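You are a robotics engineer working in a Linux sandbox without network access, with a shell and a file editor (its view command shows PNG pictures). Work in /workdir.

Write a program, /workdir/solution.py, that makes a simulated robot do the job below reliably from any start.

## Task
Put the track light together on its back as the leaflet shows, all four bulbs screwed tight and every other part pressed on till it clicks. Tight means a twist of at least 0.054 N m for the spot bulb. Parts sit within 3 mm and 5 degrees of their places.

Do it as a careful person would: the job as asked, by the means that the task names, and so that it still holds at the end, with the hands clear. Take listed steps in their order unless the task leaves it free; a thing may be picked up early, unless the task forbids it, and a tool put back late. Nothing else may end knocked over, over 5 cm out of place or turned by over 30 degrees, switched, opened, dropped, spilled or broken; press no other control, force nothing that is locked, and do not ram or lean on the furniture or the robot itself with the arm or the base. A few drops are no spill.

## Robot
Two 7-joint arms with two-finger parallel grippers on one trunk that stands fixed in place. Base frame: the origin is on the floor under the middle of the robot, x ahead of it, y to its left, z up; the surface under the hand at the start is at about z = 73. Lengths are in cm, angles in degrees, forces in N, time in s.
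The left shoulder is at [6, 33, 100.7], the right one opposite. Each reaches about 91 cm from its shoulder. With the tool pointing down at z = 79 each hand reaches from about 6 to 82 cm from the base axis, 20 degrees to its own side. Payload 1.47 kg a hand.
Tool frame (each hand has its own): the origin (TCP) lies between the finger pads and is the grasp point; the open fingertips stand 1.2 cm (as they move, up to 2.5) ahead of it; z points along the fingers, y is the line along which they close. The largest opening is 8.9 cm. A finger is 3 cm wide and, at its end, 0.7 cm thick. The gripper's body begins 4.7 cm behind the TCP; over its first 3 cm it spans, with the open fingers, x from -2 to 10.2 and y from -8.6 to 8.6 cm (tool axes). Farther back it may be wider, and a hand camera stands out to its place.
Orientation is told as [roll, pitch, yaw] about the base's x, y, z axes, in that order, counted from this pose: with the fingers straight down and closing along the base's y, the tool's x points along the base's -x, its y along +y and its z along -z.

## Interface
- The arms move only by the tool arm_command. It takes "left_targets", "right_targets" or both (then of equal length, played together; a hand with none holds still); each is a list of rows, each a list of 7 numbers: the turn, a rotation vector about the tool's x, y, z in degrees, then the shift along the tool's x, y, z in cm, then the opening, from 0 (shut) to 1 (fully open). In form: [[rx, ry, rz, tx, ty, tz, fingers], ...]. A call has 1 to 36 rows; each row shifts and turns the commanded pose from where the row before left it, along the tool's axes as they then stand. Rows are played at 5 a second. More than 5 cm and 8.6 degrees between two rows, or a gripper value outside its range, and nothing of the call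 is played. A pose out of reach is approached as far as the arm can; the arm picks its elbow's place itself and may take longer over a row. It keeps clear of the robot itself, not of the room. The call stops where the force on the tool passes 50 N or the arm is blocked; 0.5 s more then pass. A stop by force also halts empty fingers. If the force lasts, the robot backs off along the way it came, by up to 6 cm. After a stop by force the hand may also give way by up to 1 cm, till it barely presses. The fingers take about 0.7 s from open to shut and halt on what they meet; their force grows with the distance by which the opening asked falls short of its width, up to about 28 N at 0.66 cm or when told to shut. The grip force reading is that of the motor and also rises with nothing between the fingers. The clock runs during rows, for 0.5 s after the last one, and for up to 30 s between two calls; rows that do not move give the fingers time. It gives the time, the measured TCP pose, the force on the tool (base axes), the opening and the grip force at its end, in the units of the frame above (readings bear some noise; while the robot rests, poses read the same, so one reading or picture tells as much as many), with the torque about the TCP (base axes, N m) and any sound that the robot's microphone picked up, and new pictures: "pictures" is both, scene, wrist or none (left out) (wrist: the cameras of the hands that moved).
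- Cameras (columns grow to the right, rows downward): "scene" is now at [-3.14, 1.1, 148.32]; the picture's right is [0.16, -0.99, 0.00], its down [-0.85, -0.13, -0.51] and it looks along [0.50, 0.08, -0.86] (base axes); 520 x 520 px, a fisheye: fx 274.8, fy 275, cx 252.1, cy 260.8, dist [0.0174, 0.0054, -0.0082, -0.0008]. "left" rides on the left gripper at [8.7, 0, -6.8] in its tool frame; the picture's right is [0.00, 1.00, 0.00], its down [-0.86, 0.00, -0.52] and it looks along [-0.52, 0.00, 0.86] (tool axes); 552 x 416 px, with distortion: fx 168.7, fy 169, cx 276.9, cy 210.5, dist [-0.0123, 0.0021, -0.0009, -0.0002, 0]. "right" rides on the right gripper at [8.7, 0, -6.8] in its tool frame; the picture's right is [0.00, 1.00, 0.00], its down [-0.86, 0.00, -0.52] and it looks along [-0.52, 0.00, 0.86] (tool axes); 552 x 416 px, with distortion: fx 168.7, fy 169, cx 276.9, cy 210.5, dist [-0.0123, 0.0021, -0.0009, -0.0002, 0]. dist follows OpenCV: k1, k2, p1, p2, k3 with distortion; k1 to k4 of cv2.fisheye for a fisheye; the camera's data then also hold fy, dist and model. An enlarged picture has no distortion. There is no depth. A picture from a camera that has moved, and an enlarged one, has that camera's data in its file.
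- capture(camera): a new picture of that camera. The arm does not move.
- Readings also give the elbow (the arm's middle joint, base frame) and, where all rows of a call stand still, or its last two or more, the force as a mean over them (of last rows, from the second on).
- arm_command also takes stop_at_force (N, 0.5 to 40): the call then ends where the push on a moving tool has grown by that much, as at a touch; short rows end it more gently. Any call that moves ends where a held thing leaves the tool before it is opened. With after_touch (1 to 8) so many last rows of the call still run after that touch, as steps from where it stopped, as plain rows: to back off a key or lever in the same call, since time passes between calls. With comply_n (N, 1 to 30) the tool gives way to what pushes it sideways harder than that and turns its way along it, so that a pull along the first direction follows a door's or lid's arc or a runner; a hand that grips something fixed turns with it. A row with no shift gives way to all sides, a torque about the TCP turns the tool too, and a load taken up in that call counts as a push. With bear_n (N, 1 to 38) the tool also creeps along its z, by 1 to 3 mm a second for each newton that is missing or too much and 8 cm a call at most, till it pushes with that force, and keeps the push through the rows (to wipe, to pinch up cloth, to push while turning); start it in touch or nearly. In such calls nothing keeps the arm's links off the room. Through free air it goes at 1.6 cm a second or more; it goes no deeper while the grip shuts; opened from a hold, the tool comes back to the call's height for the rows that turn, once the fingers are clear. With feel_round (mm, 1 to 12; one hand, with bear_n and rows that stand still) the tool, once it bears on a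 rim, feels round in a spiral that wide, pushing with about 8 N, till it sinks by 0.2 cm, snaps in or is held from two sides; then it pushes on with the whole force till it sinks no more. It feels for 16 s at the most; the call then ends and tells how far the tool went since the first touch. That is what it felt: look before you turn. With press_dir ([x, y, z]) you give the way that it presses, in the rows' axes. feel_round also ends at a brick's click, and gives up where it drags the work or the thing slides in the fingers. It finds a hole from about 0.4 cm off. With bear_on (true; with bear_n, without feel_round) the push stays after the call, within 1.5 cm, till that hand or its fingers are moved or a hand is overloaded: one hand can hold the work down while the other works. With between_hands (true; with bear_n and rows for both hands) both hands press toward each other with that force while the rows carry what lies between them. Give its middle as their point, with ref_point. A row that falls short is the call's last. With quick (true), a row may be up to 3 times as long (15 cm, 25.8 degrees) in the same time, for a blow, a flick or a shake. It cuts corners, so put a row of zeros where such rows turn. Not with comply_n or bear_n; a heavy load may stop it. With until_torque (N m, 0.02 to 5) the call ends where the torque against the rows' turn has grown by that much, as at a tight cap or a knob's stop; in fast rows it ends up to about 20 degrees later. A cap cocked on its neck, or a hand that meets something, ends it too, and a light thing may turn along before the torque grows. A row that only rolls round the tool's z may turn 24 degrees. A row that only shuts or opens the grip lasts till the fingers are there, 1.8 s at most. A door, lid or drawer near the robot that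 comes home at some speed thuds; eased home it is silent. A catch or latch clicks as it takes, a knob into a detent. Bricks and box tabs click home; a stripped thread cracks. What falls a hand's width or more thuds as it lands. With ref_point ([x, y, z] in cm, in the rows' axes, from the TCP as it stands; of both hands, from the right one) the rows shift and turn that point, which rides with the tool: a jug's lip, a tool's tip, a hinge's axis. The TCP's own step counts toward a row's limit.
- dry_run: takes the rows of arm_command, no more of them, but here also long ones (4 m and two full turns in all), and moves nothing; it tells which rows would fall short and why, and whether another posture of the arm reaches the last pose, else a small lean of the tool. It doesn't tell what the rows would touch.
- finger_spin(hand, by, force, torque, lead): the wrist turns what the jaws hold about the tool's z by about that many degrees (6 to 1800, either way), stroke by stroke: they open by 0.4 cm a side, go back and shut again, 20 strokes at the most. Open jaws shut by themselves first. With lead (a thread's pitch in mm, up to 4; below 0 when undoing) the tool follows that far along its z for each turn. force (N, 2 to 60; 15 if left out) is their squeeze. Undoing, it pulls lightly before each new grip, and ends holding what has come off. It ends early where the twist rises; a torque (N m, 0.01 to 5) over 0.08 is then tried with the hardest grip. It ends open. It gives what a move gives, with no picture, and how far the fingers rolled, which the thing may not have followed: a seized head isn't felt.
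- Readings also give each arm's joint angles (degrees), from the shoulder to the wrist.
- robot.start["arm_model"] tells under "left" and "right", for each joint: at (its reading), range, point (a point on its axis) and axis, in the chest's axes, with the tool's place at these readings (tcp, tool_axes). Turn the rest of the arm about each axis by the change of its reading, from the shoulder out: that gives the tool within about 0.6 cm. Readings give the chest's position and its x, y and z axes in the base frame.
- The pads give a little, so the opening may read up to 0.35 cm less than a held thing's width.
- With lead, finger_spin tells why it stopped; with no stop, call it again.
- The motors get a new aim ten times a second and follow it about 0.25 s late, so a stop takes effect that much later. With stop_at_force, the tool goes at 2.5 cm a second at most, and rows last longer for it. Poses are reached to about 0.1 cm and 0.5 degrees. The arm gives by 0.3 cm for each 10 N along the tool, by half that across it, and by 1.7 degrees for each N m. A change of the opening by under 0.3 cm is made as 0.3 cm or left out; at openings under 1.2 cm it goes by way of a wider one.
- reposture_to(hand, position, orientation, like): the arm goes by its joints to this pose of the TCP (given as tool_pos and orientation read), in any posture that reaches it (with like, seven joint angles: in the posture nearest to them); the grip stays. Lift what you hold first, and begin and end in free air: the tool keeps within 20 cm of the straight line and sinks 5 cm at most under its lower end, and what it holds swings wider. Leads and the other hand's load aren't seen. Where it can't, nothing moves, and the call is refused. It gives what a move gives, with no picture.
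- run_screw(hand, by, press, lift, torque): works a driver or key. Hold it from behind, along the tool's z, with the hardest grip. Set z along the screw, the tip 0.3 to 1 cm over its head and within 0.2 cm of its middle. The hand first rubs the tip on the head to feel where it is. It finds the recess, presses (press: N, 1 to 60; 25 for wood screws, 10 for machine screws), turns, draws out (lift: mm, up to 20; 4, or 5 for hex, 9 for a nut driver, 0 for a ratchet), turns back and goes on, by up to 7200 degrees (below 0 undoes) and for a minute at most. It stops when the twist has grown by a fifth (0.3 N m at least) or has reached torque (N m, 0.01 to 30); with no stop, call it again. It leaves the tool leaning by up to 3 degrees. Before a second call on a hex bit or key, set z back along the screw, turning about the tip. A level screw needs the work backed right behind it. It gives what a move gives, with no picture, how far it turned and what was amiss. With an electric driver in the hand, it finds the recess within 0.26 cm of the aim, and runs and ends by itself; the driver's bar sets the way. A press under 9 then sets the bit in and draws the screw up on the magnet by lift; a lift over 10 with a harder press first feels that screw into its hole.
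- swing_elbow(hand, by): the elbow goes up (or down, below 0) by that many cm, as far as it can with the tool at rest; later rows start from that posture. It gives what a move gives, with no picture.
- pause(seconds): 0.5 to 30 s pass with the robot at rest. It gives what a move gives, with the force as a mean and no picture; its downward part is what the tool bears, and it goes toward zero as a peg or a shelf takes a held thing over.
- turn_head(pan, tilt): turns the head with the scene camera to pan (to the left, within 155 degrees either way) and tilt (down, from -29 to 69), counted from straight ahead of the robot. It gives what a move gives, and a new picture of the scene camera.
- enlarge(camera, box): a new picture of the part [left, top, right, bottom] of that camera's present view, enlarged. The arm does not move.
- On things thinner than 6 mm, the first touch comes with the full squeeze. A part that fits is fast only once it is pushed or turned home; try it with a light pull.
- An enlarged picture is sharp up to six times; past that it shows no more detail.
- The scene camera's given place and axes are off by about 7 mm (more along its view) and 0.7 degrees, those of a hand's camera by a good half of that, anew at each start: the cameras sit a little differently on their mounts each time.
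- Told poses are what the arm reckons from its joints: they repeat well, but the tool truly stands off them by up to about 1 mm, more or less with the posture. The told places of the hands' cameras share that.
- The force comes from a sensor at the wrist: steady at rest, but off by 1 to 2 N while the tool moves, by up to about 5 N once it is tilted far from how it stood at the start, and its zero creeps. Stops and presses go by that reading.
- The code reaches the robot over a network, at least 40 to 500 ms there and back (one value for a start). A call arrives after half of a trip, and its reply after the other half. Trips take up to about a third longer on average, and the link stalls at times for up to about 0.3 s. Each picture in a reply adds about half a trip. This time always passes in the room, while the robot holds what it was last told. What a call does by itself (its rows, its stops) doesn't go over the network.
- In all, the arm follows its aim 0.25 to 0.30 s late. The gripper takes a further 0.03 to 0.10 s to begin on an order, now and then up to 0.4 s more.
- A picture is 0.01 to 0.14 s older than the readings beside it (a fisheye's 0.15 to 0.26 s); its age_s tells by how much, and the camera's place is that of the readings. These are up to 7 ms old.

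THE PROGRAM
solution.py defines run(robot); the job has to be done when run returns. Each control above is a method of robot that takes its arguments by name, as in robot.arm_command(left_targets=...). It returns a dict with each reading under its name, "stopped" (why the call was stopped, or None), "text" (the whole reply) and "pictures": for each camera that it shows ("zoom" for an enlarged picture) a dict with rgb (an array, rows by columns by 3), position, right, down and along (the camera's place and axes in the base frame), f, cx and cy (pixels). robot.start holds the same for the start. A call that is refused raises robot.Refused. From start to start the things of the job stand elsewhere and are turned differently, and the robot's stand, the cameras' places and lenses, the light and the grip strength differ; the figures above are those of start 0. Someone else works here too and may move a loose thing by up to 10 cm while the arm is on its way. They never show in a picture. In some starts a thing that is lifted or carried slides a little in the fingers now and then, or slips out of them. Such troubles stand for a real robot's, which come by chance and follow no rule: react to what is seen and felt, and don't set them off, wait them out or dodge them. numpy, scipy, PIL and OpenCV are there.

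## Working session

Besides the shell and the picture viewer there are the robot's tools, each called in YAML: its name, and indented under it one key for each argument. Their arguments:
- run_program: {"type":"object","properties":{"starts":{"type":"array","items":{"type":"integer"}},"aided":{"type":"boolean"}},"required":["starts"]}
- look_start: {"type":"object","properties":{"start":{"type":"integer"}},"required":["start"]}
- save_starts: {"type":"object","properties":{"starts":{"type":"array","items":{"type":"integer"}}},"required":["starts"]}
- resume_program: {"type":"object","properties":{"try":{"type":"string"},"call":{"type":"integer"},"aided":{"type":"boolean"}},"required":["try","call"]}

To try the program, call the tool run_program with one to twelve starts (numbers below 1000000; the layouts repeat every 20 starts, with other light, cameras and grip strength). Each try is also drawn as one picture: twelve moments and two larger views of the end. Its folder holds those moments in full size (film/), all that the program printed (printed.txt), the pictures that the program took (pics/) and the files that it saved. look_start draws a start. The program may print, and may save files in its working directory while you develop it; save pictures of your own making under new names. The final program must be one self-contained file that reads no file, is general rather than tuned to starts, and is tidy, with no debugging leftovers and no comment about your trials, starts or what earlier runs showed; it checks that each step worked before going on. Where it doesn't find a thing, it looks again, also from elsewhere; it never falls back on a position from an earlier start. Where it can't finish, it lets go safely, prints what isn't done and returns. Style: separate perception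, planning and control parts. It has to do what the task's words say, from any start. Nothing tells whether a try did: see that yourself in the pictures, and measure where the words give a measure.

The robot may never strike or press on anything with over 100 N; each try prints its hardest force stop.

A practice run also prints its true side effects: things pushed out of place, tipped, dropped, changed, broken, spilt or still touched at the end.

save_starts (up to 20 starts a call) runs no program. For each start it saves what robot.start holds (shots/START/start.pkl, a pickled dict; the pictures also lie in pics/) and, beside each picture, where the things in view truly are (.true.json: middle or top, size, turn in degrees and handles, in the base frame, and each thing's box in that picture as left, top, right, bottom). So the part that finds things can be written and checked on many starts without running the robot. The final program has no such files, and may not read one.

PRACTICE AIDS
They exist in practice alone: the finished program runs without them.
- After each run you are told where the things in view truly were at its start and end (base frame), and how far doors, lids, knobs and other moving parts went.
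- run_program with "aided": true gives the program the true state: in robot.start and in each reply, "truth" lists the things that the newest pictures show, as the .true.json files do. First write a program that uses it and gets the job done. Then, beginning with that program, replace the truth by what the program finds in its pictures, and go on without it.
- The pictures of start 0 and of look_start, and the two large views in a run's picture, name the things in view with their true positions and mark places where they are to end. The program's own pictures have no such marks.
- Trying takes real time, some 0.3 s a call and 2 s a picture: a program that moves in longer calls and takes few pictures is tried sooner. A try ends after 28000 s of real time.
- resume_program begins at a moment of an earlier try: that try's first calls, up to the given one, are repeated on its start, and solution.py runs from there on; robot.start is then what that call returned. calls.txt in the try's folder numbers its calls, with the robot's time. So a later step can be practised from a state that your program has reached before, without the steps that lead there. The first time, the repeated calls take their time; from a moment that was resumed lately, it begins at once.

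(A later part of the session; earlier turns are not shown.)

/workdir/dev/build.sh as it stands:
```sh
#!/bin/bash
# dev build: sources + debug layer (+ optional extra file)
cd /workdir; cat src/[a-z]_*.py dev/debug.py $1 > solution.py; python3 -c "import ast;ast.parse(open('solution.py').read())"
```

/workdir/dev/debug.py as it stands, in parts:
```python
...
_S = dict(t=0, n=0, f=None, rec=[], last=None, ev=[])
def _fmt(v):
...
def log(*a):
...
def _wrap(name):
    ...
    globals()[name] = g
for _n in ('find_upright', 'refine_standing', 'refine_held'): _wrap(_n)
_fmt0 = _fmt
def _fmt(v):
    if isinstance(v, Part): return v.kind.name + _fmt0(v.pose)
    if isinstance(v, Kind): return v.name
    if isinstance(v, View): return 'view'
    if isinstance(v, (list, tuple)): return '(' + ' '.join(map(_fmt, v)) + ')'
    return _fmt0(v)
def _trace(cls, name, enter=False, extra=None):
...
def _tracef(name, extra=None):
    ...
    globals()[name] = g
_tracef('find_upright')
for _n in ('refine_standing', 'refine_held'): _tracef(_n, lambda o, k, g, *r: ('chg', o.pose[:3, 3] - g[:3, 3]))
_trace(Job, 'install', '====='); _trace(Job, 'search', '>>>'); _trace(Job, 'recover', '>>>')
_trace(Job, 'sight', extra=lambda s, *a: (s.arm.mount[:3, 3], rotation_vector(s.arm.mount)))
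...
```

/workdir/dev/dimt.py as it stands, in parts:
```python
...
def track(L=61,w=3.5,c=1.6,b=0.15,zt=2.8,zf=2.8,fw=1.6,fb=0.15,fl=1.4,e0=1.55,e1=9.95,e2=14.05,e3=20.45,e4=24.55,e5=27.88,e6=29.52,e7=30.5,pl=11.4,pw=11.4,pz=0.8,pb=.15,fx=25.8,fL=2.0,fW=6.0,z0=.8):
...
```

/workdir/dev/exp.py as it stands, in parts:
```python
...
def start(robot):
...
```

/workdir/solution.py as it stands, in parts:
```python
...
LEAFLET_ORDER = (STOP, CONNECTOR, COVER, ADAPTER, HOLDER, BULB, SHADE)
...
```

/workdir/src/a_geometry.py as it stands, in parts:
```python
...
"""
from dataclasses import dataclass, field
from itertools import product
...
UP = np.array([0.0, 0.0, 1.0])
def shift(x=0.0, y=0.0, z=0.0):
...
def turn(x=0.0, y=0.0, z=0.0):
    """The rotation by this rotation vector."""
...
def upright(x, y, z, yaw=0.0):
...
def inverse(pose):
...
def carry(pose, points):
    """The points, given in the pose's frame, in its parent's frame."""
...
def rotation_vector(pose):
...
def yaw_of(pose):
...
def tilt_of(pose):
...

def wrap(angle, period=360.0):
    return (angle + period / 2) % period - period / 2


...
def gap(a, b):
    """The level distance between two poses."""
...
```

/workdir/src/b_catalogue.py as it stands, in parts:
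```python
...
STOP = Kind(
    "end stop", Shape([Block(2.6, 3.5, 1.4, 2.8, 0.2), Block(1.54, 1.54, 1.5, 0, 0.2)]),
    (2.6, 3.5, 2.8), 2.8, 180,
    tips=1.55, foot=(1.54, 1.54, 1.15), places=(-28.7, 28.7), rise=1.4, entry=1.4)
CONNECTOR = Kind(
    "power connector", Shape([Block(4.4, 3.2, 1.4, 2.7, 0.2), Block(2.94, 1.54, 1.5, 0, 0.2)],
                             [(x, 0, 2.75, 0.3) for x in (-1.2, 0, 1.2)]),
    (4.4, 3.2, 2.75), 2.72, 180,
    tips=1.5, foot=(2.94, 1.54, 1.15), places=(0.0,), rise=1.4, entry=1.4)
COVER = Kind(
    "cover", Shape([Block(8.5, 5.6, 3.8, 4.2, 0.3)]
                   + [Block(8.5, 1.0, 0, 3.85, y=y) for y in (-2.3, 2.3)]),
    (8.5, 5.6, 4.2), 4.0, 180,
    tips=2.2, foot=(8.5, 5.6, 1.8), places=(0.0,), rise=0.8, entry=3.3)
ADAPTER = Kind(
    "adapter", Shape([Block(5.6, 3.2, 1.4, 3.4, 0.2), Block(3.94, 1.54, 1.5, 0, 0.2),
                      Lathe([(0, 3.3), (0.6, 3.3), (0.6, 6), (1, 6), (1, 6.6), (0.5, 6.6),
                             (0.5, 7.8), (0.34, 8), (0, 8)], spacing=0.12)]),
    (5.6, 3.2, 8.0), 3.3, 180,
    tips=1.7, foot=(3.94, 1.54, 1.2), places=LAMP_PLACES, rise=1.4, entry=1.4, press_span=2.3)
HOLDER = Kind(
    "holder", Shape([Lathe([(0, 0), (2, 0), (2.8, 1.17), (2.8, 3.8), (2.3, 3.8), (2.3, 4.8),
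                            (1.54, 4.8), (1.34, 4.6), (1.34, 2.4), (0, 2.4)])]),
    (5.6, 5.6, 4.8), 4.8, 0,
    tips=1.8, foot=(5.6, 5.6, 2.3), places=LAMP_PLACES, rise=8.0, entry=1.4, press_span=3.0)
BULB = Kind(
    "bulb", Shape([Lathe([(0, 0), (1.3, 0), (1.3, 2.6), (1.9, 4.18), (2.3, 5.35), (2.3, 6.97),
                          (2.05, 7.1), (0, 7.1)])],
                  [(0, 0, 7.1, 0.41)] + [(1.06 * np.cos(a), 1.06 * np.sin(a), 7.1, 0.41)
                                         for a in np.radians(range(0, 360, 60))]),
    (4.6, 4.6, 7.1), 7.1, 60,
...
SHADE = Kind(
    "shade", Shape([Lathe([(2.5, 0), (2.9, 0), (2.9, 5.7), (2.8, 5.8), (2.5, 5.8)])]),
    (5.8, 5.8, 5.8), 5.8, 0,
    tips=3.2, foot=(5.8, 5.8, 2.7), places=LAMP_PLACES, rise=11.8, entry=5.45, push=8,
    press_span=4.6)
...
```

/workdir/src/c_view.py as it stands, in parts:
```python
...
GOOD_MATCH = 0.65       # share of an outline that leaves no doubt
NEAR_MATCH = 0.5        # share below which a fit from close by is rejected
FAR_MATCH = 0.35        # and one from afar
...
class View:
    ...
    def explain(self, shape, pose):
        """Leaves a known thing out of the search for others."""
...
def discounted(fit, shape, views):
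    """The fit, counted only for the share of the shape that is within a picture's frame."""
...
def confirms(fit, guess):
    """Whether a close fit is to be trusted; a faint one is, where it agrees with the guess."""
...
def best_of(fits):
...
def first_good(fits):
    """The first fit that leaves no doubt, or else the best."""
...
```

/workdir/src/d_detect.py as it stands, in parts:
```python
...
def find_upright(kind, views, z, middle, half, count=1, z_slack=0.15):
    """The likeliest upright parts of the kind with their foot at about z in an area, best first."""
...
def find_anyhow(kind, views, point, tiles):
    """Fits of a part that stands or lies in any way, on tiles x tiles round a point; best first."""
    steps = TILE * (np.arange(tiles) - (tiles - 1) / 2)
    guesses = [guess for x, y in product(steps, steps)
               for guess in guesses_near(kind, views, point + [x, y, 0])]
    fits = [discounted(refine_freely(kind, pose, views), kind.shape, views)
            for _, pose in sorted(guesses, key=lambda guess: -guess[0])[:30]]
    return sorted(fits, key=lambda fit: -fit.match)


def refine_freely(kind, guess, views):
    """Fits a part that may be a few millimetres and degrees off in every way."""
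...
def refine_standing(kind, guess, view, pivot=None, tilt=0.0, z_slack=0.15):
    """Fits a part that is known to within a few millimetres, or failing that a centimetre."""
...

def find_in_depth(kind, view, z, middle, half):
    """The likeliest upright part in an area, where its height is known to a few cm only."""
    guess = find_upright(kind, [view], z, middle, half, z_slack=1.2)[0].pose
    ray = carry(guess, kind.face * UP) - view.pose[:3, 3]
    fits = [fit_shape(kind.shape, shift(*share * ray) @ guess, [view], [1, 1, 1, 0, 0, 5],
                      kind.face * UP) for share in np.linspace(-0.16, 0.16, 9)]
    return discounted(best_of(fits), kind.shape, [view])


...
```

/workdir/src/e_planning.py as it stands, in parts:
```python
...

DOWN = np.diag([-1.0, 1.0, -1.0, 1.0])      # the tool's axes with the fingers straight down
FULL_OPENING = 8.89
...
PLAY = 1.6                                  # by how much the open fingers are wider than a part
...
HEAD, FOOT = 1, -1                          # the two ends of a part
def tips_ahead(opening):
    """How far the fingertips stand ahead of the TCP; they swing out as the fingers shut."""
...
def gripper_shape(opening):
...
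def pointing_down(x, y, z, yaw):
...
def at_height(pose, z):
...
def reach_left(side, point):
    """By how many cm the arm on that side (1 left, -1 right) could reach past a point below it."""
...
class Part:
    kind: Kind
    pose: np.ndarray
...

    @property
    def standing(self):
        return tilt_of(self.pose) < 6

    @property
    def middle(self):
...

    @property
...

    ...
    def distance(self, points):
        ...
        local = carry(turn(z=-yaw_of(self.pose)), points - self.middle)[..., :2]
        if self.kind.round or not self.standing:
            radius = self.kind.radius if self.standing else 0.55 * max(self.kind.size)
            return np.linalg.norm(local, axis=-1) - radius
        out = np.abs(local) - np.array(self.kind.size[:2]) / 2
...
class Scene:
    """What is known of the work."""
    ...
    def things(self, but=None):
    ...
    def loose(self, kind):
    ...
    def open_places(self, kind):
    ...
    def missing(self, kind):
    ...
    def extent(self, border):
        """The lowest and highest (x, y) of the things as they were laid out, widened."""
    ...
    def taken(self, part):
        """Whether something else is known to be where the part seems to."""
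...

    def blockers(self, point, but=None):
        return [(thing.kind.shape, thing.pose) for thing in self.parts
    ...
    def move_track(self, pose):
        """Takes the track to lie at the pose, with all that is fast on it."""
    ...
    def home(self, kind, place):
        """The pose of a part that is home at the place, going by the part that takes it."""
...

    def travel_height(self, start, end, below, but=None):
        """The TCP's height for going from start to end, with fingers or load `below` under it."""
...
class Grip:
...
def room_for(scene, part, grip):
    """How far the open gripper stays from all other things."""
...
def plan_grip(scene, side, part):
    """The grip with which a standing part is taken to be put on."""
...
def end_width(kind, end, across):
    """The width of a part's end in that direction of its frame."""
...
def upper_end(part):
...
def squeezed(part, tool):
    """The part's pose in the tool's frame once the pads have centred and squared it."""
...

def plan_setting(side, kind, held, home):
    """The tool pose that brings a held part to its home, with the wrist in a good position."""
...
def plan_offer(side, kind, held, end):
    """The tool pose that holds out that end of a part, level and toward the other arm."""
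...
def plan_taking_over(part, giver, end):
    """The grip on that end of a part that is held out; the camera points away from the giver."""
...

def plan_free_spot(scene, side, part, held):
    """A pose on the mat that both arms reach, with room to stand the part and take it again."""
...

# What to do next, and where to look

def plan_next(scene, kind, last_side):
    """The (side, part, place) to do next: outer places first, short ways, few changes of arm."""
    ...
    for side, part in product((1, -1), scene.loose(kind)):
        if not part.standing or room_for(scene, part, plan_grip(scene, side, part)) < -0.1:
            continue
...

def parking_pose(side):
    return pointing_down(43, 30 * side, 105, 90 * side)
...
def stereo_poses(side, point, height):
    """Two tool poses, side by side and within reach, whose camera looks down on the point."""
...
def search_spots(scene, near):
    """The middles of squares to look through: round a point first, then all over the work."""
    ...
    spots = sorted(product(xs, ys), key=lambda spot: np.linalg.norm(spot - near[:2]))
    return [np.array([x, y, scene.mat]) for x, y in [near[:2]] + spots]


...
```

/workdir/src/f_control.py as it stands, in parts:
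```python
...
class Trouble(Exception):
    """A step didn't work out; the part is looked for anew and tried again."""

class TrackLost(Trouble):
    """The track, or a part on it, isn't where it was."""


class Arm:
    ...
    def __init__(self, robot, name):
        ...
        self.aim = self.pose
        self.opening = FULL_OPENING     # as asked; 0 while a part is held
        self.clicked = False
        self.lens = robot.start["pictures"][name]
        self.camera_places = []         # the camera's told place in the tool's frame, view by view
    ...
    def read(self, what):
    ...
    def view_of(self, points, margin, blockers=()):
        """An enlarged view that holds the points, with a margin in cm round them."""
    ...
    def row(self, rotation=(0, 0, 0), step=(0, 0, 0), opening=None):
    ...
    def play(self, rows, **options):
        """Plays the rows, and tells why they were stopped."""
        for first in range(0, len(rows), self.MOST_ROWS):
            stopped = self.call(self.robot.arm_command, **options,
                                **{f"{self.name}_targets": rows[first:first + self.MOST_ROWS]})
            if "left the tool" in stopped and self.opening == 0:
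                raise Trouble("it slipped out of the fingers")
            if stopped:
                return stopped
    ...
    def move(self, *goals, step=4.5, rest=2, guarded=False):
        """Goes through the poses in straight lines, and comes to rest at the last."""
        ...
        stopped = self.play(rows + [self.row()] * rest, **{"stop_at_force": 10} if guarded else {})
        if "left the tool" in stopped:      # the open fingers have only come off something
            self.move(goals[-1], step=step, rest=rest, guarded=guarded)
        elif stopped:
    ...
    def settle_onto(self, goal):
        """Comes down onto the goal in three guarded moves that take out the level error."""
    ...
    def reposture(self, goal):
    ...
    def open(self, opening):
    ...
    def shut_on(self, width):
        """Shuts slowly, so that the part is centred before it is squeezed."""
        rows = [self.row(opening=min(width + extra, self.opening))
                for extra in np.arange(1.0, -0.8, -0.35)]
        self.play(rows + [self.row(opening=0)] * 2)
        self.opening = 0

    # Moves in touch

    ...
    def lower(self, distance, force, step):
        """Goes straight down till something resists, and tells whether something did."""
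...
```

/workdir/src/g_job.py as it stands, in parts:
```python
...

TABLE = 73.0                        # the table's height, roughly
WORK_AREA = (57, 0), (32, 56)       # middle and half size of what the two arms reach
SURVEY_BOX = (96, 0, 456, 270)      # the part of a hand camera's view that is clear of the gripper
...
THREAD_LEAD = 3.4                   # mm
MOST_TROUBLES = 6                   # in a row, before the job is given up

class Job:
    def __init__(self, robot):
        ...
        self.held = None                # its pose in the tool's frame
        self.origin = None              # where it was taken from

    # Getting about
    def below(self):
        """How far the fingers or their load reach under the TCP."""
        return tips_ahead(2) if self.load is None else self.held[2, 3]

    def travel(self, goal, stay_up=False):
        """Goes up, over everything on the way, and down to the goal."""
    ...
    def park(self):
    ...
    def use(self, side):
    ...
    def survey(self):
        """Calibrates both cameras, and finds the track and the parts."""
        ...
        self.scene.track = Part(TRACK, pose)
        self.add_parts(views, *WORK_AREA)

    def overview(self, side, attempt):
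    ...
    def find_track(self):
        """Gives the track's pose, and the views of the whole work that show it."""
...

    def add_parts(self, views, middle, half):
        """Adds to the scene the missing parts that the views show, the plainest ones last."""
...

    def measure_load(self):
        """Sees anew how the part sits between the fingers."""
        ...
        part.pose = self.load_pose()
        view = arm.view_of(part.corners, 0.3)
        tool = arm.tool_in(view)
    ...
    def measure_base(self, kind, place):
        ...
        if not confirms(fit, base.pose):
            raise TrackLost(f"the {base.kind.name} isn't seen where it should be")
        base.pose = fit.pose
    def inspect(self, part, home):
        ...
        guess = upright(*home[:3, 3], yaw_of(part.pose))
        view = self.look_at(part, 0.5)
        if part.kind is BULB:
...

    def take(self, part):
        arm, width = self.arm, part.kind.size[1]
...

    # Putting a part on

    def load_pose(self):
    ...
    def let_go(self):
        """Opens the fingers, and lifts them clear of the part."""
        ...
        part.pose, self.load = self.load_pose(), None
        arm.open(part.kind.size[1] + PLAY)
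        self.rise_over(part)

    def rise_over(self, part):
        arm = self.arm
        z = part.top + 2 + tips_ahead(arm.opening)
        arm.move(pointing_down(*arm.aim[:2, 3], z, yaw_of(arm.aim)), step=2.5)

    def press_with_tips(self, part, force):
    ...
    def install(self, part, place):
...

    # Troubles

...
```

```bash
cd /workdir && python3 - <<'E'
import re
def sub(f,a,b,n=1):
    s=open(f).read(); assert s.count(a)>=1,(f,a); 
    if n==1: assert s.count(a)==1,(f,a,s.count(a))
    open(f,'w').write(s.replace(a,b))

# ---- control
f='src/f_control.py'
sub(f,'''        self.opening = FULL_OPENING     # as asked; 0 while a part is held
''','''        self.opening = FULL_OPENING     # as asked; 0 while a part is held
        self.gripped = 0.0              # the width of that part
''')
sub(f,'''            if "left the tool" in stopped and self.opening == 0:
                raise Trouble("it slipped out of the fingers")
''','''            if self.opening == 0 and abs(self.width - self.gripped) > 0.3:
                self.gripped = self.width
                raise Trouble("it slipped in the fingers")
''')
sub(f,'''        """Shuts slowly, so that the part is centred before it is squeezed."""
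''','''        """Shuts slowly, so as to centre the part first, and tells whether it has that width."""
''')
sub(f,'''        self.opening = 0

''','''        self.opening, self.gripped = 0, self.width
        return abs(self.gripped - width) < 0.35

''')

# ---- detect
f='src/d_detect.py'
sub(f,'''    fits = [discounted(refine_freely(kind, pose, views), kind.shape, views)
            for _, pose in sorted(guesses, key=lambda guess: -guess[0])[:30]]
    return sorted(fits, key=lambda fit: -fit.match)


def refine_freely(kind, guess, views):''','''    fits = [discounted(refine_freely(kind, pose, *views), kind.shape, views)
            for _, pose in sorted(guesses, key=lambda guess: -guess[0])[:30]]
    return sorted(fits, key=lambda fit: -fit.match - 0.04 * stands(fit.pose))


def refine_freely(kind, guess, *views):''')
sub(f,'''def find_in_depth(''','''def find_again(kind, guess, view):
    """Fits a loose part where it was seen before; one that stands may be a little way off."""
    if not stands(guess):
        return refine_freely(kind, guess, view)
    found = find_upright(kind, [view], guess[2, 3], guess[:2, 3], (2, 2))[0]
    return best_of([found] + [refine_standing(kind, pose, view) for pose in (guess, found.pose)])


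def find_in_depth(''')
f='src/a_geometry.py'
sub(f,'''def wrap(''','''def stands(pose):
    return tilt_of(pose) < 6


def wrap(''')
f='src/e_planning.py'
sub(f,'''    @property
    def standing(self):
        return tilt_of(self.pose) < 6

''','')
sub(f,'''        if self.kind.round or not self.standing:
            radius = self.kind.radius if self.standing else 0.55 * max(self.kind.size)
''','''        if self.kind.round or not stands(self.pose):
            radius = self.kind.radius if stands(self.pose) else 0.55 * max(self.kind.size)
''')
sub(f,'if not part.standing or room_for','if not stands(part.pose) or room_for')
sub(f,'''    def travel_height(''','''    def fallen(self, part):
        """The pose of a part that has dropped straight down, if it has stayed on its foot."""
        homes = [self.home(part.kind, place) for place in self.open_places(part.kind)]
        z = max([self.mat] + [home[2, 3] + 0.5 for home in homes if gap(home, part.pose) < 0.5])
        return upright(*part.middle[:2], z, yaw_of(part.pose))

    def travel_height(''')
sub(f,'''def plan_setting(''','''def overhang(kind, held):
    """How far a held part reaches ahead of the TCP."""
    return carry(held, kind.shape.edges[:, :3])[:, 2].max()


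def plan_setting(''')
s=open(f).read()
a=s.index('def plan_free_spot'); b=s.index('# What to do next')
s=s[:a]+'''def plan_putting_aside(scene, side, part, held):
    """The tool pose that sets a part down where both arms reach it and have room to take it."""
    kind, (low, high) = part.kind, scene.extent(0)
    spots = np.array([(x, y, scene.mat) for x, y in product(*map(np.arange, low, high))])
    spots = spots[[min(reach_left(s, spot + 10 * UP) for s in (1, -1)) > 2 for spot in spots]]
    clutter = np.vstack([thing.points for thing in scene.things(part) + scene.laid_out])
    clear = KDTree(clutter[:, :2]).query(spots[:, :2])[0] - kind.radius
    width = end_width(kind, HEAD, held[1, :3])
    options = []
    for index, extra in product(np.argsort(-clear)[:40], (0, 90)):
        there = Part(kind, upright(*spots[index], yaw_of(scene.track.pose) + extra))
        if tilt_of(DOWN @ held) < 12:
            tool = plan_setting(side, kind, held, there.pose)
        else:
            tool = pointing_down(*spots[index] + overhang(kind, held) * UP, side * (90 + extra))
        grips = Grip(tool, width, width + PLAY), plan_grip(scene, side, there)
        options.append((min(clear[index], *(room_for(scene, there, grip) for grip in grips)), tool))
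    return max(options, key=lambda option: option[0])[1]


'''+s[b:]
s=s.replace('''    return [np.array([x, y, scene.mat]) for x, y in [near[:2]] + spots]
''','''    return [np.array([*spot, z]) for spot, z in product([near[:2]] + spots, (scene.mat, TABLE))]
''')
s=s.replace('''DOWN = np.diag(''','''TABLE = 73.0                                # the table's height, roughly
DOWN = np.diag(''')
s=s.replace('''def parking_pose(side):''','''def side_for(point, last_side):
    """The arm that is to work at the point."""
    if last_side * point[1] > -6 and reach_left(last_side, point + 8 * UP) > 0:
        return last_side
    return 1 if point[1] > 0 else -1


def parking_pose(side):''')
open(f,'w').write(s)

# ---- job
f='src/g_job.py'
sub(f,'''TABLE = 73.0                        # the table's height, roughly
''','')
sub(f,'''        self.origin = None              # where it was taken from
''','''        self.way_back = None            # the tool pose that sets it down again
        self.lost_at = None             # where a missing part was last seen
''')
sub(f,'''        return tips_ahead(2) if self.load is None else self.held[2, 3]
''','''        return max(tips_ahead(2), overhang(self.load.kind, self.held) if self.load else 0)
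''')
sub(f,'''        self.add_parts(views, *WORK_AREA)
''','''        self.add_parts(views)
        self.lost_at = self.scene.track.middle
''')
s=open(f).read()
a=s.index('    def add_parts'); b=s.index('    def measure_load')
s=s[:a]+'''    def add_parts(self, views):
        """Adds to the scene the parts that the views show, the plainest ones last."""
        scene = self.scene
        for kind in HOLDER, SHADE, BULB, COVER, ADAPTER, CONNECTOR, STOP:
            for fit in find_upright(kind, views, scene.mat, *WORK_AREA, len(kind.places) + 3):
                part = Part(kind, fit.pose)
                if fit.match > FAR_MATCH and scene.missing(kind) and not scene.taken(part):
                    scene.parts.append(part)
        scene.laid_out = [Part(thing.kind, thing.pose) for thing in scene.things()]

    def candidates(self, kind, point, close):
        """Fits of a part round a point, from two views in which all known things are left out."""
        scene, views = self.scene, []
        self.use(side_for(point, self.arm.side))
        for pose in stereo_poses(self.arm.side, point, 12 if close else 24):
            self.travel(pose, stay_up=True)
            blockers = scene.blockers(point)
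            views.append(self.arm.view_of([point + 2 * UP], 8 if close else 16, blockers))
            for thing in scene.things():
                views[-1].explain(thing.kind.shape, thing.pose)
        return [fit for fit in find_anyhow(kind, views, point, 1 if close else 3)
                if fit.match > FAR_MATCH and scene.has_room(Part(kind, fit.pose))]

    def findings(self, kind):
        """Looks all over for a missing part, and gives a close fit of all that may be it."""
        examined = []
        for spot in search_spots(self.scene, self.lost_at):
            for fit in self.candidates(kind, spot, close=False)[:6]:
                point = np.r_[carry(fit.pose, kind.middle)[:2], spot[2]]
                if all(np.linalg.norm((point - other) * [1, 1, 2]) > 2.5 for other in examined):
                    examined.append(point)
                    yield from self.candidates(kind, point, close=True)[:1]

    def search(self, kind):
        fit = first_good(self.findings(kind))
        if fit is None or fit.match < NEAR_MATCH:
            raise GivenUp(f"one {kind.name} is nowhere to be seen")
        pose = upright(*fit.pose[:3, 3], yaw_of(fit.pose)) if stands(fit.pose) else fit.pose
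        self.scene.parts.append(Part(kind, pose))

    def lose(self, part, why):
        self.scene.parts.remove(part)
        self.lost_at = part.middle
        raise Trouble(why)

    # Looking closely

    def look_at(self, part, margin):
        return self.arm.view_of(part.points, margin, self.scene.blockers(part.middle, part))

    def measure_loose(self, part):
        """Sees anew where a part is that is about to be taken, and gives how far off it was."""
        fit = find_again(part.kind, part.pose, self.look_at(part, 1.2))
        off = gap(fit.pose, part.pose)
        if fit.match < (FAR_MATCH if off < 0.35 else GOOD_MATCH):
            self.lose(part, "it isn't where it was")
        part.pose = fit.pose
        return off

'''+s[b:]
s=s.replace("view = arm.view_of(part.corners, 0.3)","view = arm.view_of(part.points, 0.5)")
s=s.replace("view = self.look_at(part, 0.5)","view = self.look_at(part, 0.7)")
a=s.index('    def take(self'); b=s.index('    # Putting a part on')
s=s[:a]+'''    def take(self, part, plan=plan_grip):
        arm = self.arm
        for _ in range(3):
            grip = plan(self.scene, arm.side, part)
            arm.opening = grip.opening
            above = at_height(grip.tool, part.top + 1.2 + tips_ahead(grip.opening))
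            if gap(arm.aim, above) > 1:
                self.travel(above)
            else:
                arm.move(above)
            if self.measure_loose(part) > 0.7:
                continue
            grip = plan(self.scene, arm.side, part)
            if self.straddle(part, grip):
                if arm.shut_on(grip.width):
                    self.load, self.held, self.way_back = part, squeezed(part, arm.pose), arm.pose
                    return
                arm.open(grip.opening)
            arm.move(at_height(arm.aim, above[2, 3]), step=2.5)
        self.lose(part, "it can't be gripped")

    def straddle(self, part, grip):
        """Lowers the open fingers round the part, and tells whether it is still between them."""
        arm = self.arm
        arm.opening = grip.opening
        arm.move(at_height(grip.tool, arm.aim[2, 3]), rest=0)
        if arm.lower(arm.aim[2, 3] - grip.tool[2, 3], 10, 0.5):
            return False
        refine = refine_standing if stands(part.pose) else refine_freely
        fit = refine(part.kind, part.pose, self.look_at(part, 0.5))
        if not confirms(fit, part.pose) or gap(fit.pose, part.pose) > 0.45:
            return False
        part.pose = fit.pose
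        return True

    # Parts that lie, or stand too close to others or too far away

    def put_right(self, part):
        """Stands a part on a free spot; one that lies is passed from hand to hand to turn it up."""
        self.use(side_for(part.middle, self.arm.side))
        ends = () if tilt_of(part.pose) < 12 else (FOOT, HEAD) if upper_end(part) == HEAD else (HEAD,)
        self.take(part, plan_pick)
        if ends:
            self.park()
        for end in ends:
            self.pass_over(end)
        self.way_back = plan_putting_aside(self.scene, self.arm.side, part, self.held)
        self.put_down()

    def pass_over(self, end):
        """Passes the load to the other hand, which takes it by that end."""
        giver, taker, part = self.arm, self.arms[-self.arm.side], self.load
        offer = plan_offer(giver.side, part.kind, self.held, end)
        part.pose = offer @ self.held
        grip = plan_taking_over(part, offer, end)
        try:
            giver.reposture(shift(y=12 * giver.side) @ offer)
            taker.reposture(grip.tool @ shift(z=-14))
            taker.opening = grip.opening
            giver.move(offer, step=3.5)
            for back in 6, 3.5:
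                taker.move(grip.tool @ shift(z=-back), step=2.5)
                self.measure_offered(giver, taker)
                grip = plan_taking_over(part, giver.pose, end)
            taker.settle_onto(grip.tool, -grip.tool[:3, 2])
            if not taker.shut_on(grip.width):
                raise Trouble("the other hand doesn't get hold of it")
            self.arm, self.held = taker, squeezed(part, taker.pose)
            self.way_back = plan_putting_aside(self.scene, taker.side, part, self.held)
        finally:
            self.part_hands()

    def measure_offered(self, giver, taker):
        """Sees how the part that one hand holds out lies before the other."""
        part = self.load
        part.pose = self.load_pose()
        views = [arm.view_of(part.points, 0.7, [(gripper_shape(other.width), other.pose)])
                 for arm, other in ((giver, taker), (taker, giver))]
        fit = refine_freely(part.kind, part.pose, *views)
        if fit.match < FAR_MATCH:
            raise Trouble("it doesn't sit right in the fingers")
        self.held, part.pose = inverse(giver.pose) @ fit.pose, fit.pose

    def part_hands(self):
        """Draws the empty hand back from the one that holds the load, and parks both."""
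        empty = self.arms[-self.arm.side]
        empty.open(empty.width + PLAY)
        empty.move(empty.aim @ shift(z=-7), step=2.5, rest=0)
        empty.move(shift(y=10 * empty.side) @ empty.aim, rest=0)
        for arm in empty, self.arm:
            arm.reposture(parking_pose(arm.side))

    def put_down(self):
        """Sets the load down on the mat, and takes the hand away."""
        arm, part = self.arm, self.load
        # A part that isn't held as it was taken may hang out by all of its length.
        unsure = 0 if abs(arm.width - self.taken_width) < 0.35 else max(part.kind.size)
        self.travel(shift(z=1.5 + unsure) @ self.way_back)
        arm.lower(2 + unsure, 4, 0.25)
        self.let_go()

'''+s[b:]
open(f,'w').write(s)
E
grep -n "def recover" -A45 src/g_job.py | head -5
```

```text
405:    def recover(self):
406-        """Frees the hand: what it still holds is stood where it was taken from."""
407-        arm, part = self.arm, self.load
408-        if part is None:
409-            return
```

```bash
cd /workdir && python3 - <<'E'
def sub(f,a,b):
    s=open(f).read(); assert s.count(a)==1,(f,a,s.count(a)); open(f,'w').write(s.replace(a,b))
f='src/f_control.py'
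sub(f,'''class TrackLost(Trouble):
    """The track, or a part on it, isn't where it was."""
''','''class GivenUp(Exception):
    """The job can't be finished."""
''')
sub(f,'''    @property
    def camera_in_tool(self):''','''    @property
    def holding(self):
        """Whether the fingers still have what they were shut on."""
        return self.opening == 0 and abs(self.width - self.gripped) < 0.3

    @property
    def camera_in_tool(self):''')
sub(f,'''        for first in range(0, len(rows), self.MOST_ROWS):
''','''        held = self.holding
        for first in range(0, len(rows), self.MOST_ROWS):
''')
sub(f,'''            if self.opening == 0 and abs(self.width - self.gripped) > 0.3:
                self.gripped = self.width
''','''            if held and not self.holding:
''')
sub(f,'''        if "left the tool" in stopped:      # the open fingers have only come off something
''','''        if "left the tool" in stopped:      # the fingers have only come off something
''')
f='src/a_geometry.py'
sub(f,'from dataclasses','from contextlib import suppress\nfrom dataclasses')
f='src/e_planning.py'
sub(f,'''    def blockers(self''','''    def plausible(self, part):
        low, high = self.extent(10)
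        return all(low < part.middle[:2]) and all(part.middle[:2] < high) and not self.taken(part)

    def blockers(self''')
f='src/g_job.py'
sub(f,'scene.has_room(','scene.plausible(')
sub(f,'''MOST_TROUBLES = 6                   # in a row, before the job is given up''','''MOST_SETBACKS = 8                   # in a row, before the job is given up''')
sub(f,'''        self.lost_at = None             # where a missing part was last seen
''','''        self.lost_at = None             # where a missing part was last seen
        self.track_in_doubt = False
''')
sub(f,'''            raise TrackLost(f"the''','''            self.track_in_doubt = True
            raise Trouble(f"the''')
sub(f,'''            else:
                arm.move(above)
''','''            else:
                arm.move(above, guarded=True)
''')
sub(f,'''            taker.settle_onto(grip.tool, -grip.tool[:3, 2])
''','''            taker.move(grip.tool, step=0.5, guarded=True)
''')
sub(f,'''        arm.open(part.kind.size[1] + PLAY)
        self.rise_over(part)

    def rise_over''','''        arm.open(arm.width + PLAY)
        self.rise_over(part)

    def rise_over''')
s=open(f).read()
a=s.index('    def put_down(self)'); b=s.index('    # Putting a part on')
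s=s[:a]+'''    def put_down(self):
        """Frees the hand: what it still has is set down gently."""
        arm, part = self.arm, self.load
        if arm.width > 0.5:
            hang = 0 if arm.holding else max(part.kind.size)
            self.held = shift(z=hang) @ self.held
            with suppress(Trouble):     # from wherever the hand gets to, it goes down to a touch
                self.travel(shift(z=1.5 + hang) @ self.way_back)
            arm.lower(arm.aim[2, 3] - self.way_back[2, 3] + 0.5, 4, 0.2)
        self.let_go()
        if tilt_of(part.pose) < 12:
            part.pose = self.scene.fallen(part)

'''+s[b:]
a=s.index('    # Troubles'); 
s=s[:a]+'''    # The leaflet's steps

    def advance(self, kind):
        """Puts on one part of the kind, or makes one ready for that; tells whether one went on."""
        scene = self.scene
        if self.load:
            self.put_down()
        if self.track_in_doubt:
            scene.move_track(self.find_track()[0])
            self.track_in_doubt = False
        while scene.missing(kind):
            self.search(kind)
        choice = plan_next(scene, kind, self.arm.side)
        if choice is None:
            self.put_right(max(scene.loose(kind), key=lambda part: tilt_of(part.pose)))
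            return False
        side, part, place = choice
        self.use(side)
        self.install(part, place)
        return True

    def assemble(self, kind):
        setbacks = 0
        while self.scene.open_places(kind):
            if setbacks == MOST_SETBACKS:
                raise GivenUp(f"one {kind.name} can't be put on")
            try:
                setbacks = 0 if self.advance(kind) else setbacks + 1
            except Trouble as trouble:
                print(f"{kind.name}: {trouble}")
                setbacks += 1

    def finish(self):
        if self.load:
            self.put_down()
        self.park()


def run(robot):
    job = Job(robot)
    try:
        job.survey()
        for kind in LEAFLET_ORDER:
            job.assemble(kind)
    except (Trouble, GivenUp) as trouble:
        print(f"Given up: {trouble}")
    try:
        job.finish()
    except Trouble as trouble:
        print(f"The hand isn't parked: {trouble}")
    undone = [f"{len(places)} x {kind.name}" for kind in LEAFLET_ORDER
              if (places := job.scene.open_places(kind))]
    print("Not done: " + ", ".join(undone) if undone else "The track light is put together.")
'''
s=s.replace('''        z = part.top + 2 + tips_ahead(arm.opening)
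        arm.move(pointing_down(*arm.aim[:2, 3], z, yaw_of(arm.aim)), step=2.5)
''','''        z = max(part.top + 2 + tips_ahead(arm.opening), arm.aim[2, 3])
        arm.move(pointing_down(*arm.aim[:2, 3], z, yaw_of(arm.aim)), step=2.5)
''')
open(f,'w').write(s)

f='dev/debug.py'
sub(f,"for _n in ('find_upright', 'refine_standing', 'refine_held'): _wrap(_n)","""for _n in ('find_upright', 'refine_standing', 'refine_held', 'find_anyhow', 'find_again'): _wrap(_n)
_rf = refine_freely
def refine_freely(kind, guess, *views):
    out = _rf(kind, guess, *views)
    import sys
    if sys._getframe(1).f_code.co_name in ('straddle', 'measure_offered'):
        log('   refine_freely', kind, guess, '->', out, 'chg', carry(out.pose, kind.middle) - carry(guess, kind.middle), rotation_vector(out.pose @ inverse(guess)), 'each', [_rf(kind, guess, v).match for v in views])
        _S['rec'].append(dict(fn='refine_freely', kind=kind.name, guess=guess, args=(), kw={}, views=[(v.picture.get('n'), inverse(v.told) @ v.pose, [p for s, p in v.blockers]) for v in views], out=[(out.pose, out.match)]))
    return out""")
sub(f,"_tracef('find_upright')","""_tracef('find_upright'); _tracef('find_again')
_fa = find_anyhow
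def find_anyhow(kind, views, point, tiles):
    out = _fa(kind, views, point, tiles); log('   find_anyhow', kind, point, tiles, '->', [(carry(f.pose, kind.middle), f.pose[:3, 2], f.match) for f in out[:5]]); return out""")
sub(f,"_trace(Job, 'recover', '>>>')","_trace(Job, 'put_down', '>>>'); _trace(Job, 'put_right', '>>>'); _trace(Job, 'pass_over', '>>>'); _trace(Job, 'part_hands', '>>>')")
sub(f,"    if isinstance(v, View): return 'view'","    if isinstance(v, View): return 'view'\n    if isinstance(v, Grip): return 'grip' + _fmt0(v.tool) + ' %.2f/%.2f' % (v.width, v.opening)")
E
dev/build.sh && python3 -c "
import solution" && sed -n '/def screw_home/,/def install/p' src/g_job.py; cat runs/022_start40/calls.txt | sed -n '55,70p' | cut -c1-150; grep -n "survey\|=====" runs/022_start41/log.txt | head -30 | cut -c1-160
```

```text
    def screw_home(self, home):
        """Screws in a bulb that stands in its holder, and tells whether it is down and tight."""
        arm, part, width = self.arm, self.load, BULB.size[1]
        if tilt_of(self.held @ DOWN) > 2.5 or np.linalg.norm(self.held[:2, 3]) > 0.25:
            self.let_go()
            self.take(part)
        arm.spin(1080, 1.1 * TIGHT, THREAD_LEAD)
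        twist = arm.tighten(width, 1.5 * TIGHT)
        self.let_go()
        if self.inspect(part, home) and twist > 1.1 * TIGHT:
            return True
        self.take(part)
        arm.spin(-900, 1.1 * TIGHT, THREAD_LEAD)
        arm.shut_on(width)
        return False

    def install(self, part, place):
55 80.8 s enlarge
56 94.8 s arm_command
57 98.1 s arm_command
58 98.2 s enlarge
59 99.2 s arm_command
60 101.1 s arm_command
61 101.2 s enlarge
62 104.0 s arm_command
63 106.8 s arm_command
64 107.0 s enlarge
65 107.2 s enlarge
66 108.7 s arm_command
67 111.9 s arm_command
68 113.2 s arm_command
69 114.4 s arm_command
70 116.3 s arm_command
71:  79.9 #56 < survey -> None 74.76 track<66.07 1.64 74.57 y90.1 t-0.0,0.0> 20
72:  79.9 #56 ===== install end stop<70.80 -35.77 74.74 y90.2 t0.0,-0.0> -28.70
98: 127.3 #77 ===== install end stop<70.84 39.15 74.50 y89.8 t0.0,0.0> 28.70
123: 160.5 #97 ===== install power connector<63.04 39.24 74.42 y90.0 t-0.0,-0.0> 0.00
149: 199.3 #118 ===== install cover<63.52 -36.66 74.59 y90.1 t-0.0,-0.0> 0.00
174: 231.8 #138 ===== install adapter<54.55 -22.33 74.64 y89.5 t-0.0,0.0> -22.50
198: 262.4 #157 ===== install adapter<54.58 -13.34 74.64 y89.8 t-0.0,0.0> -12.00
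223: 297.0 #177 ===== install adapter<54.51 25.66 74.60 y90.2 t-0.0,0.0> 22.50
247: 326.6 #196 ===== install adapter<54.54 16.67 74.66 y90.4 t-0.0,-0.0> 12.00
271: 357.6 #215 ===== install holder<45.49 16.86 74.64 y0.0 t0.0,0.0> 22.50
295: 387.7 #234 ===== install holder<45.53 7.45 74.68 y0.0 t0.0,0.0> 12.00
320: 423.1 #254 ===== install holder<45.54 -13.51 74.63 y0.0 t0.0,0.0> -22.50
344: 451.5 #273 ===== install holder<45.60 -4.12 74.71 y0.0 t0.0,-0.0> -12.00
368: 484.1 #292 ===== install bulb<45.53 -22.81 74.61 y29.6 t-0.0,-0.0> -22.50
404: 574.3 #321 ===== install bulb<45.45 -31.84 74.55 y29.9 t0.0,-0.0> -12.00
442: 675.8 #352 ===== install bulb<45.46 26.20 74.55 y30.4 t0.0,0.0> 22.50
483: 776.5 #386 ===== install bulb<45.47 35.22 74.52 y31.2 t-0.0,0.0> 12.00
526: 888.1 #422 ===== install shade<54.52 35.17 74.59 y-0.0 t0.0,0.0> 22.50
562: 936.7 #452 ===== install shade<54.49 7.11 74.36 y0.0 t0.0,0.0> 12.00
599: 989.0 #483 ===== install shade<54.51 -31.83 74.66 y0.0 t0.0,-0.0> -22.50
635:1031.8 #513 ===== install shade<54.58 -3.81 74.58 y-0.0 t-0.0,0.0> -12.00
```

```bash
cd /workdir && cat > dev/x_topple.py <<'E'

# ---- dev: topple a part on purpose, then put it right
import os as _os, re as _re
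SCEN = [(STOP,1,'p',62),(STOP,-1,'r',60),(CONNECTOR,1,'p',70),(CONNECTOR,1,'r',60),(COVER,-1,'r',70),(ADAPTER,1,'r',40),
        (ADAPTER,-1,'p',60),(HOLDER,1,'p',70),(BULB,-1,'p',50),(SHADE,1,'p',60),(STOP,-1,'d',45),(COVER,-1,'p',75)]
Scene.fallen = lambda s, part: upright(*part.middle[:2], s.mat, yaw_of(part.pose))
def _run(robot):
    m = _re.search(r'start(\d+)', _os.getcwd()); n = int(m[1]) if m else int(abs(sum(robot.start['left_joint angles']))*10)
    kind, side, how, ang = SCEN[n % 12]
    print(_os.getcwd()[-30:], kind.name, side, how, ang)
    job = Job(robot); job.survey(); scene = job.scene
    part = max(scene.loose(kind), key=lambda p: side * p.pose[1, 3] - (30 if kind in (SHADE, BULB) and abs(p.pose[1,3]) > 30 else 0))
    others = [p for p in scene.parts if p is not part]
    job.use(side); job.take(part); arm = job.arm
    t0 = arm.pose
    arm.move(shift(z=12) @ t0)
    cands = [t0 @ (turn(y=s * ang) if how in 'pd' else turn(x=s * ang)) for s in (1, -1)]
    tilted = max(cands, key=lambda t: t[2, 0] if how in 'pd' else t[0, 2])
    clear = {'p': 2.5, 'r': 5.5, 'd': 10}[how] + (3 if kind in (HOLDER, SHADE, BULB, ADAPTER) else 0)
    arm.move(shift(z=12) @ tilted)
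    arm.lower(12 - clear, 4, 0.6)
    arm.open(8.89); arm.play([arm.row()] * 4)
    arm.move(shift(z=12) @ tilted); arm.move(shift(z=14) @ t0)
    job.load = None
    print('dropped')
    for i in range(7):
        try:
            if job.load: job.put_down()
            while scene.missing(kind): job.search(kind)
            part = [p for p in scene.parts if p not in others][0]
            print('part', _fmt(part.middle), _fmt(part.pose[:3, 2]))
            if stands(part.pose) and room_for(scene, part, plan_grip(scene, side_for(part.middle, job.arm.side), part)) > -0.1 and reach_left(side_for(part.middle, job.arm.side), part.middle + 7 * UP) > 0:
                job.use(side_for(part.middle, job.arm.side)); job.take(part); job.put_down(); print('OK'); break
            job.put_right(part)
        except Trouble as t: print('T', t)
    job.finish()
E
dev/build.sh dev/x_topple.py
```

```text
(no output)
```

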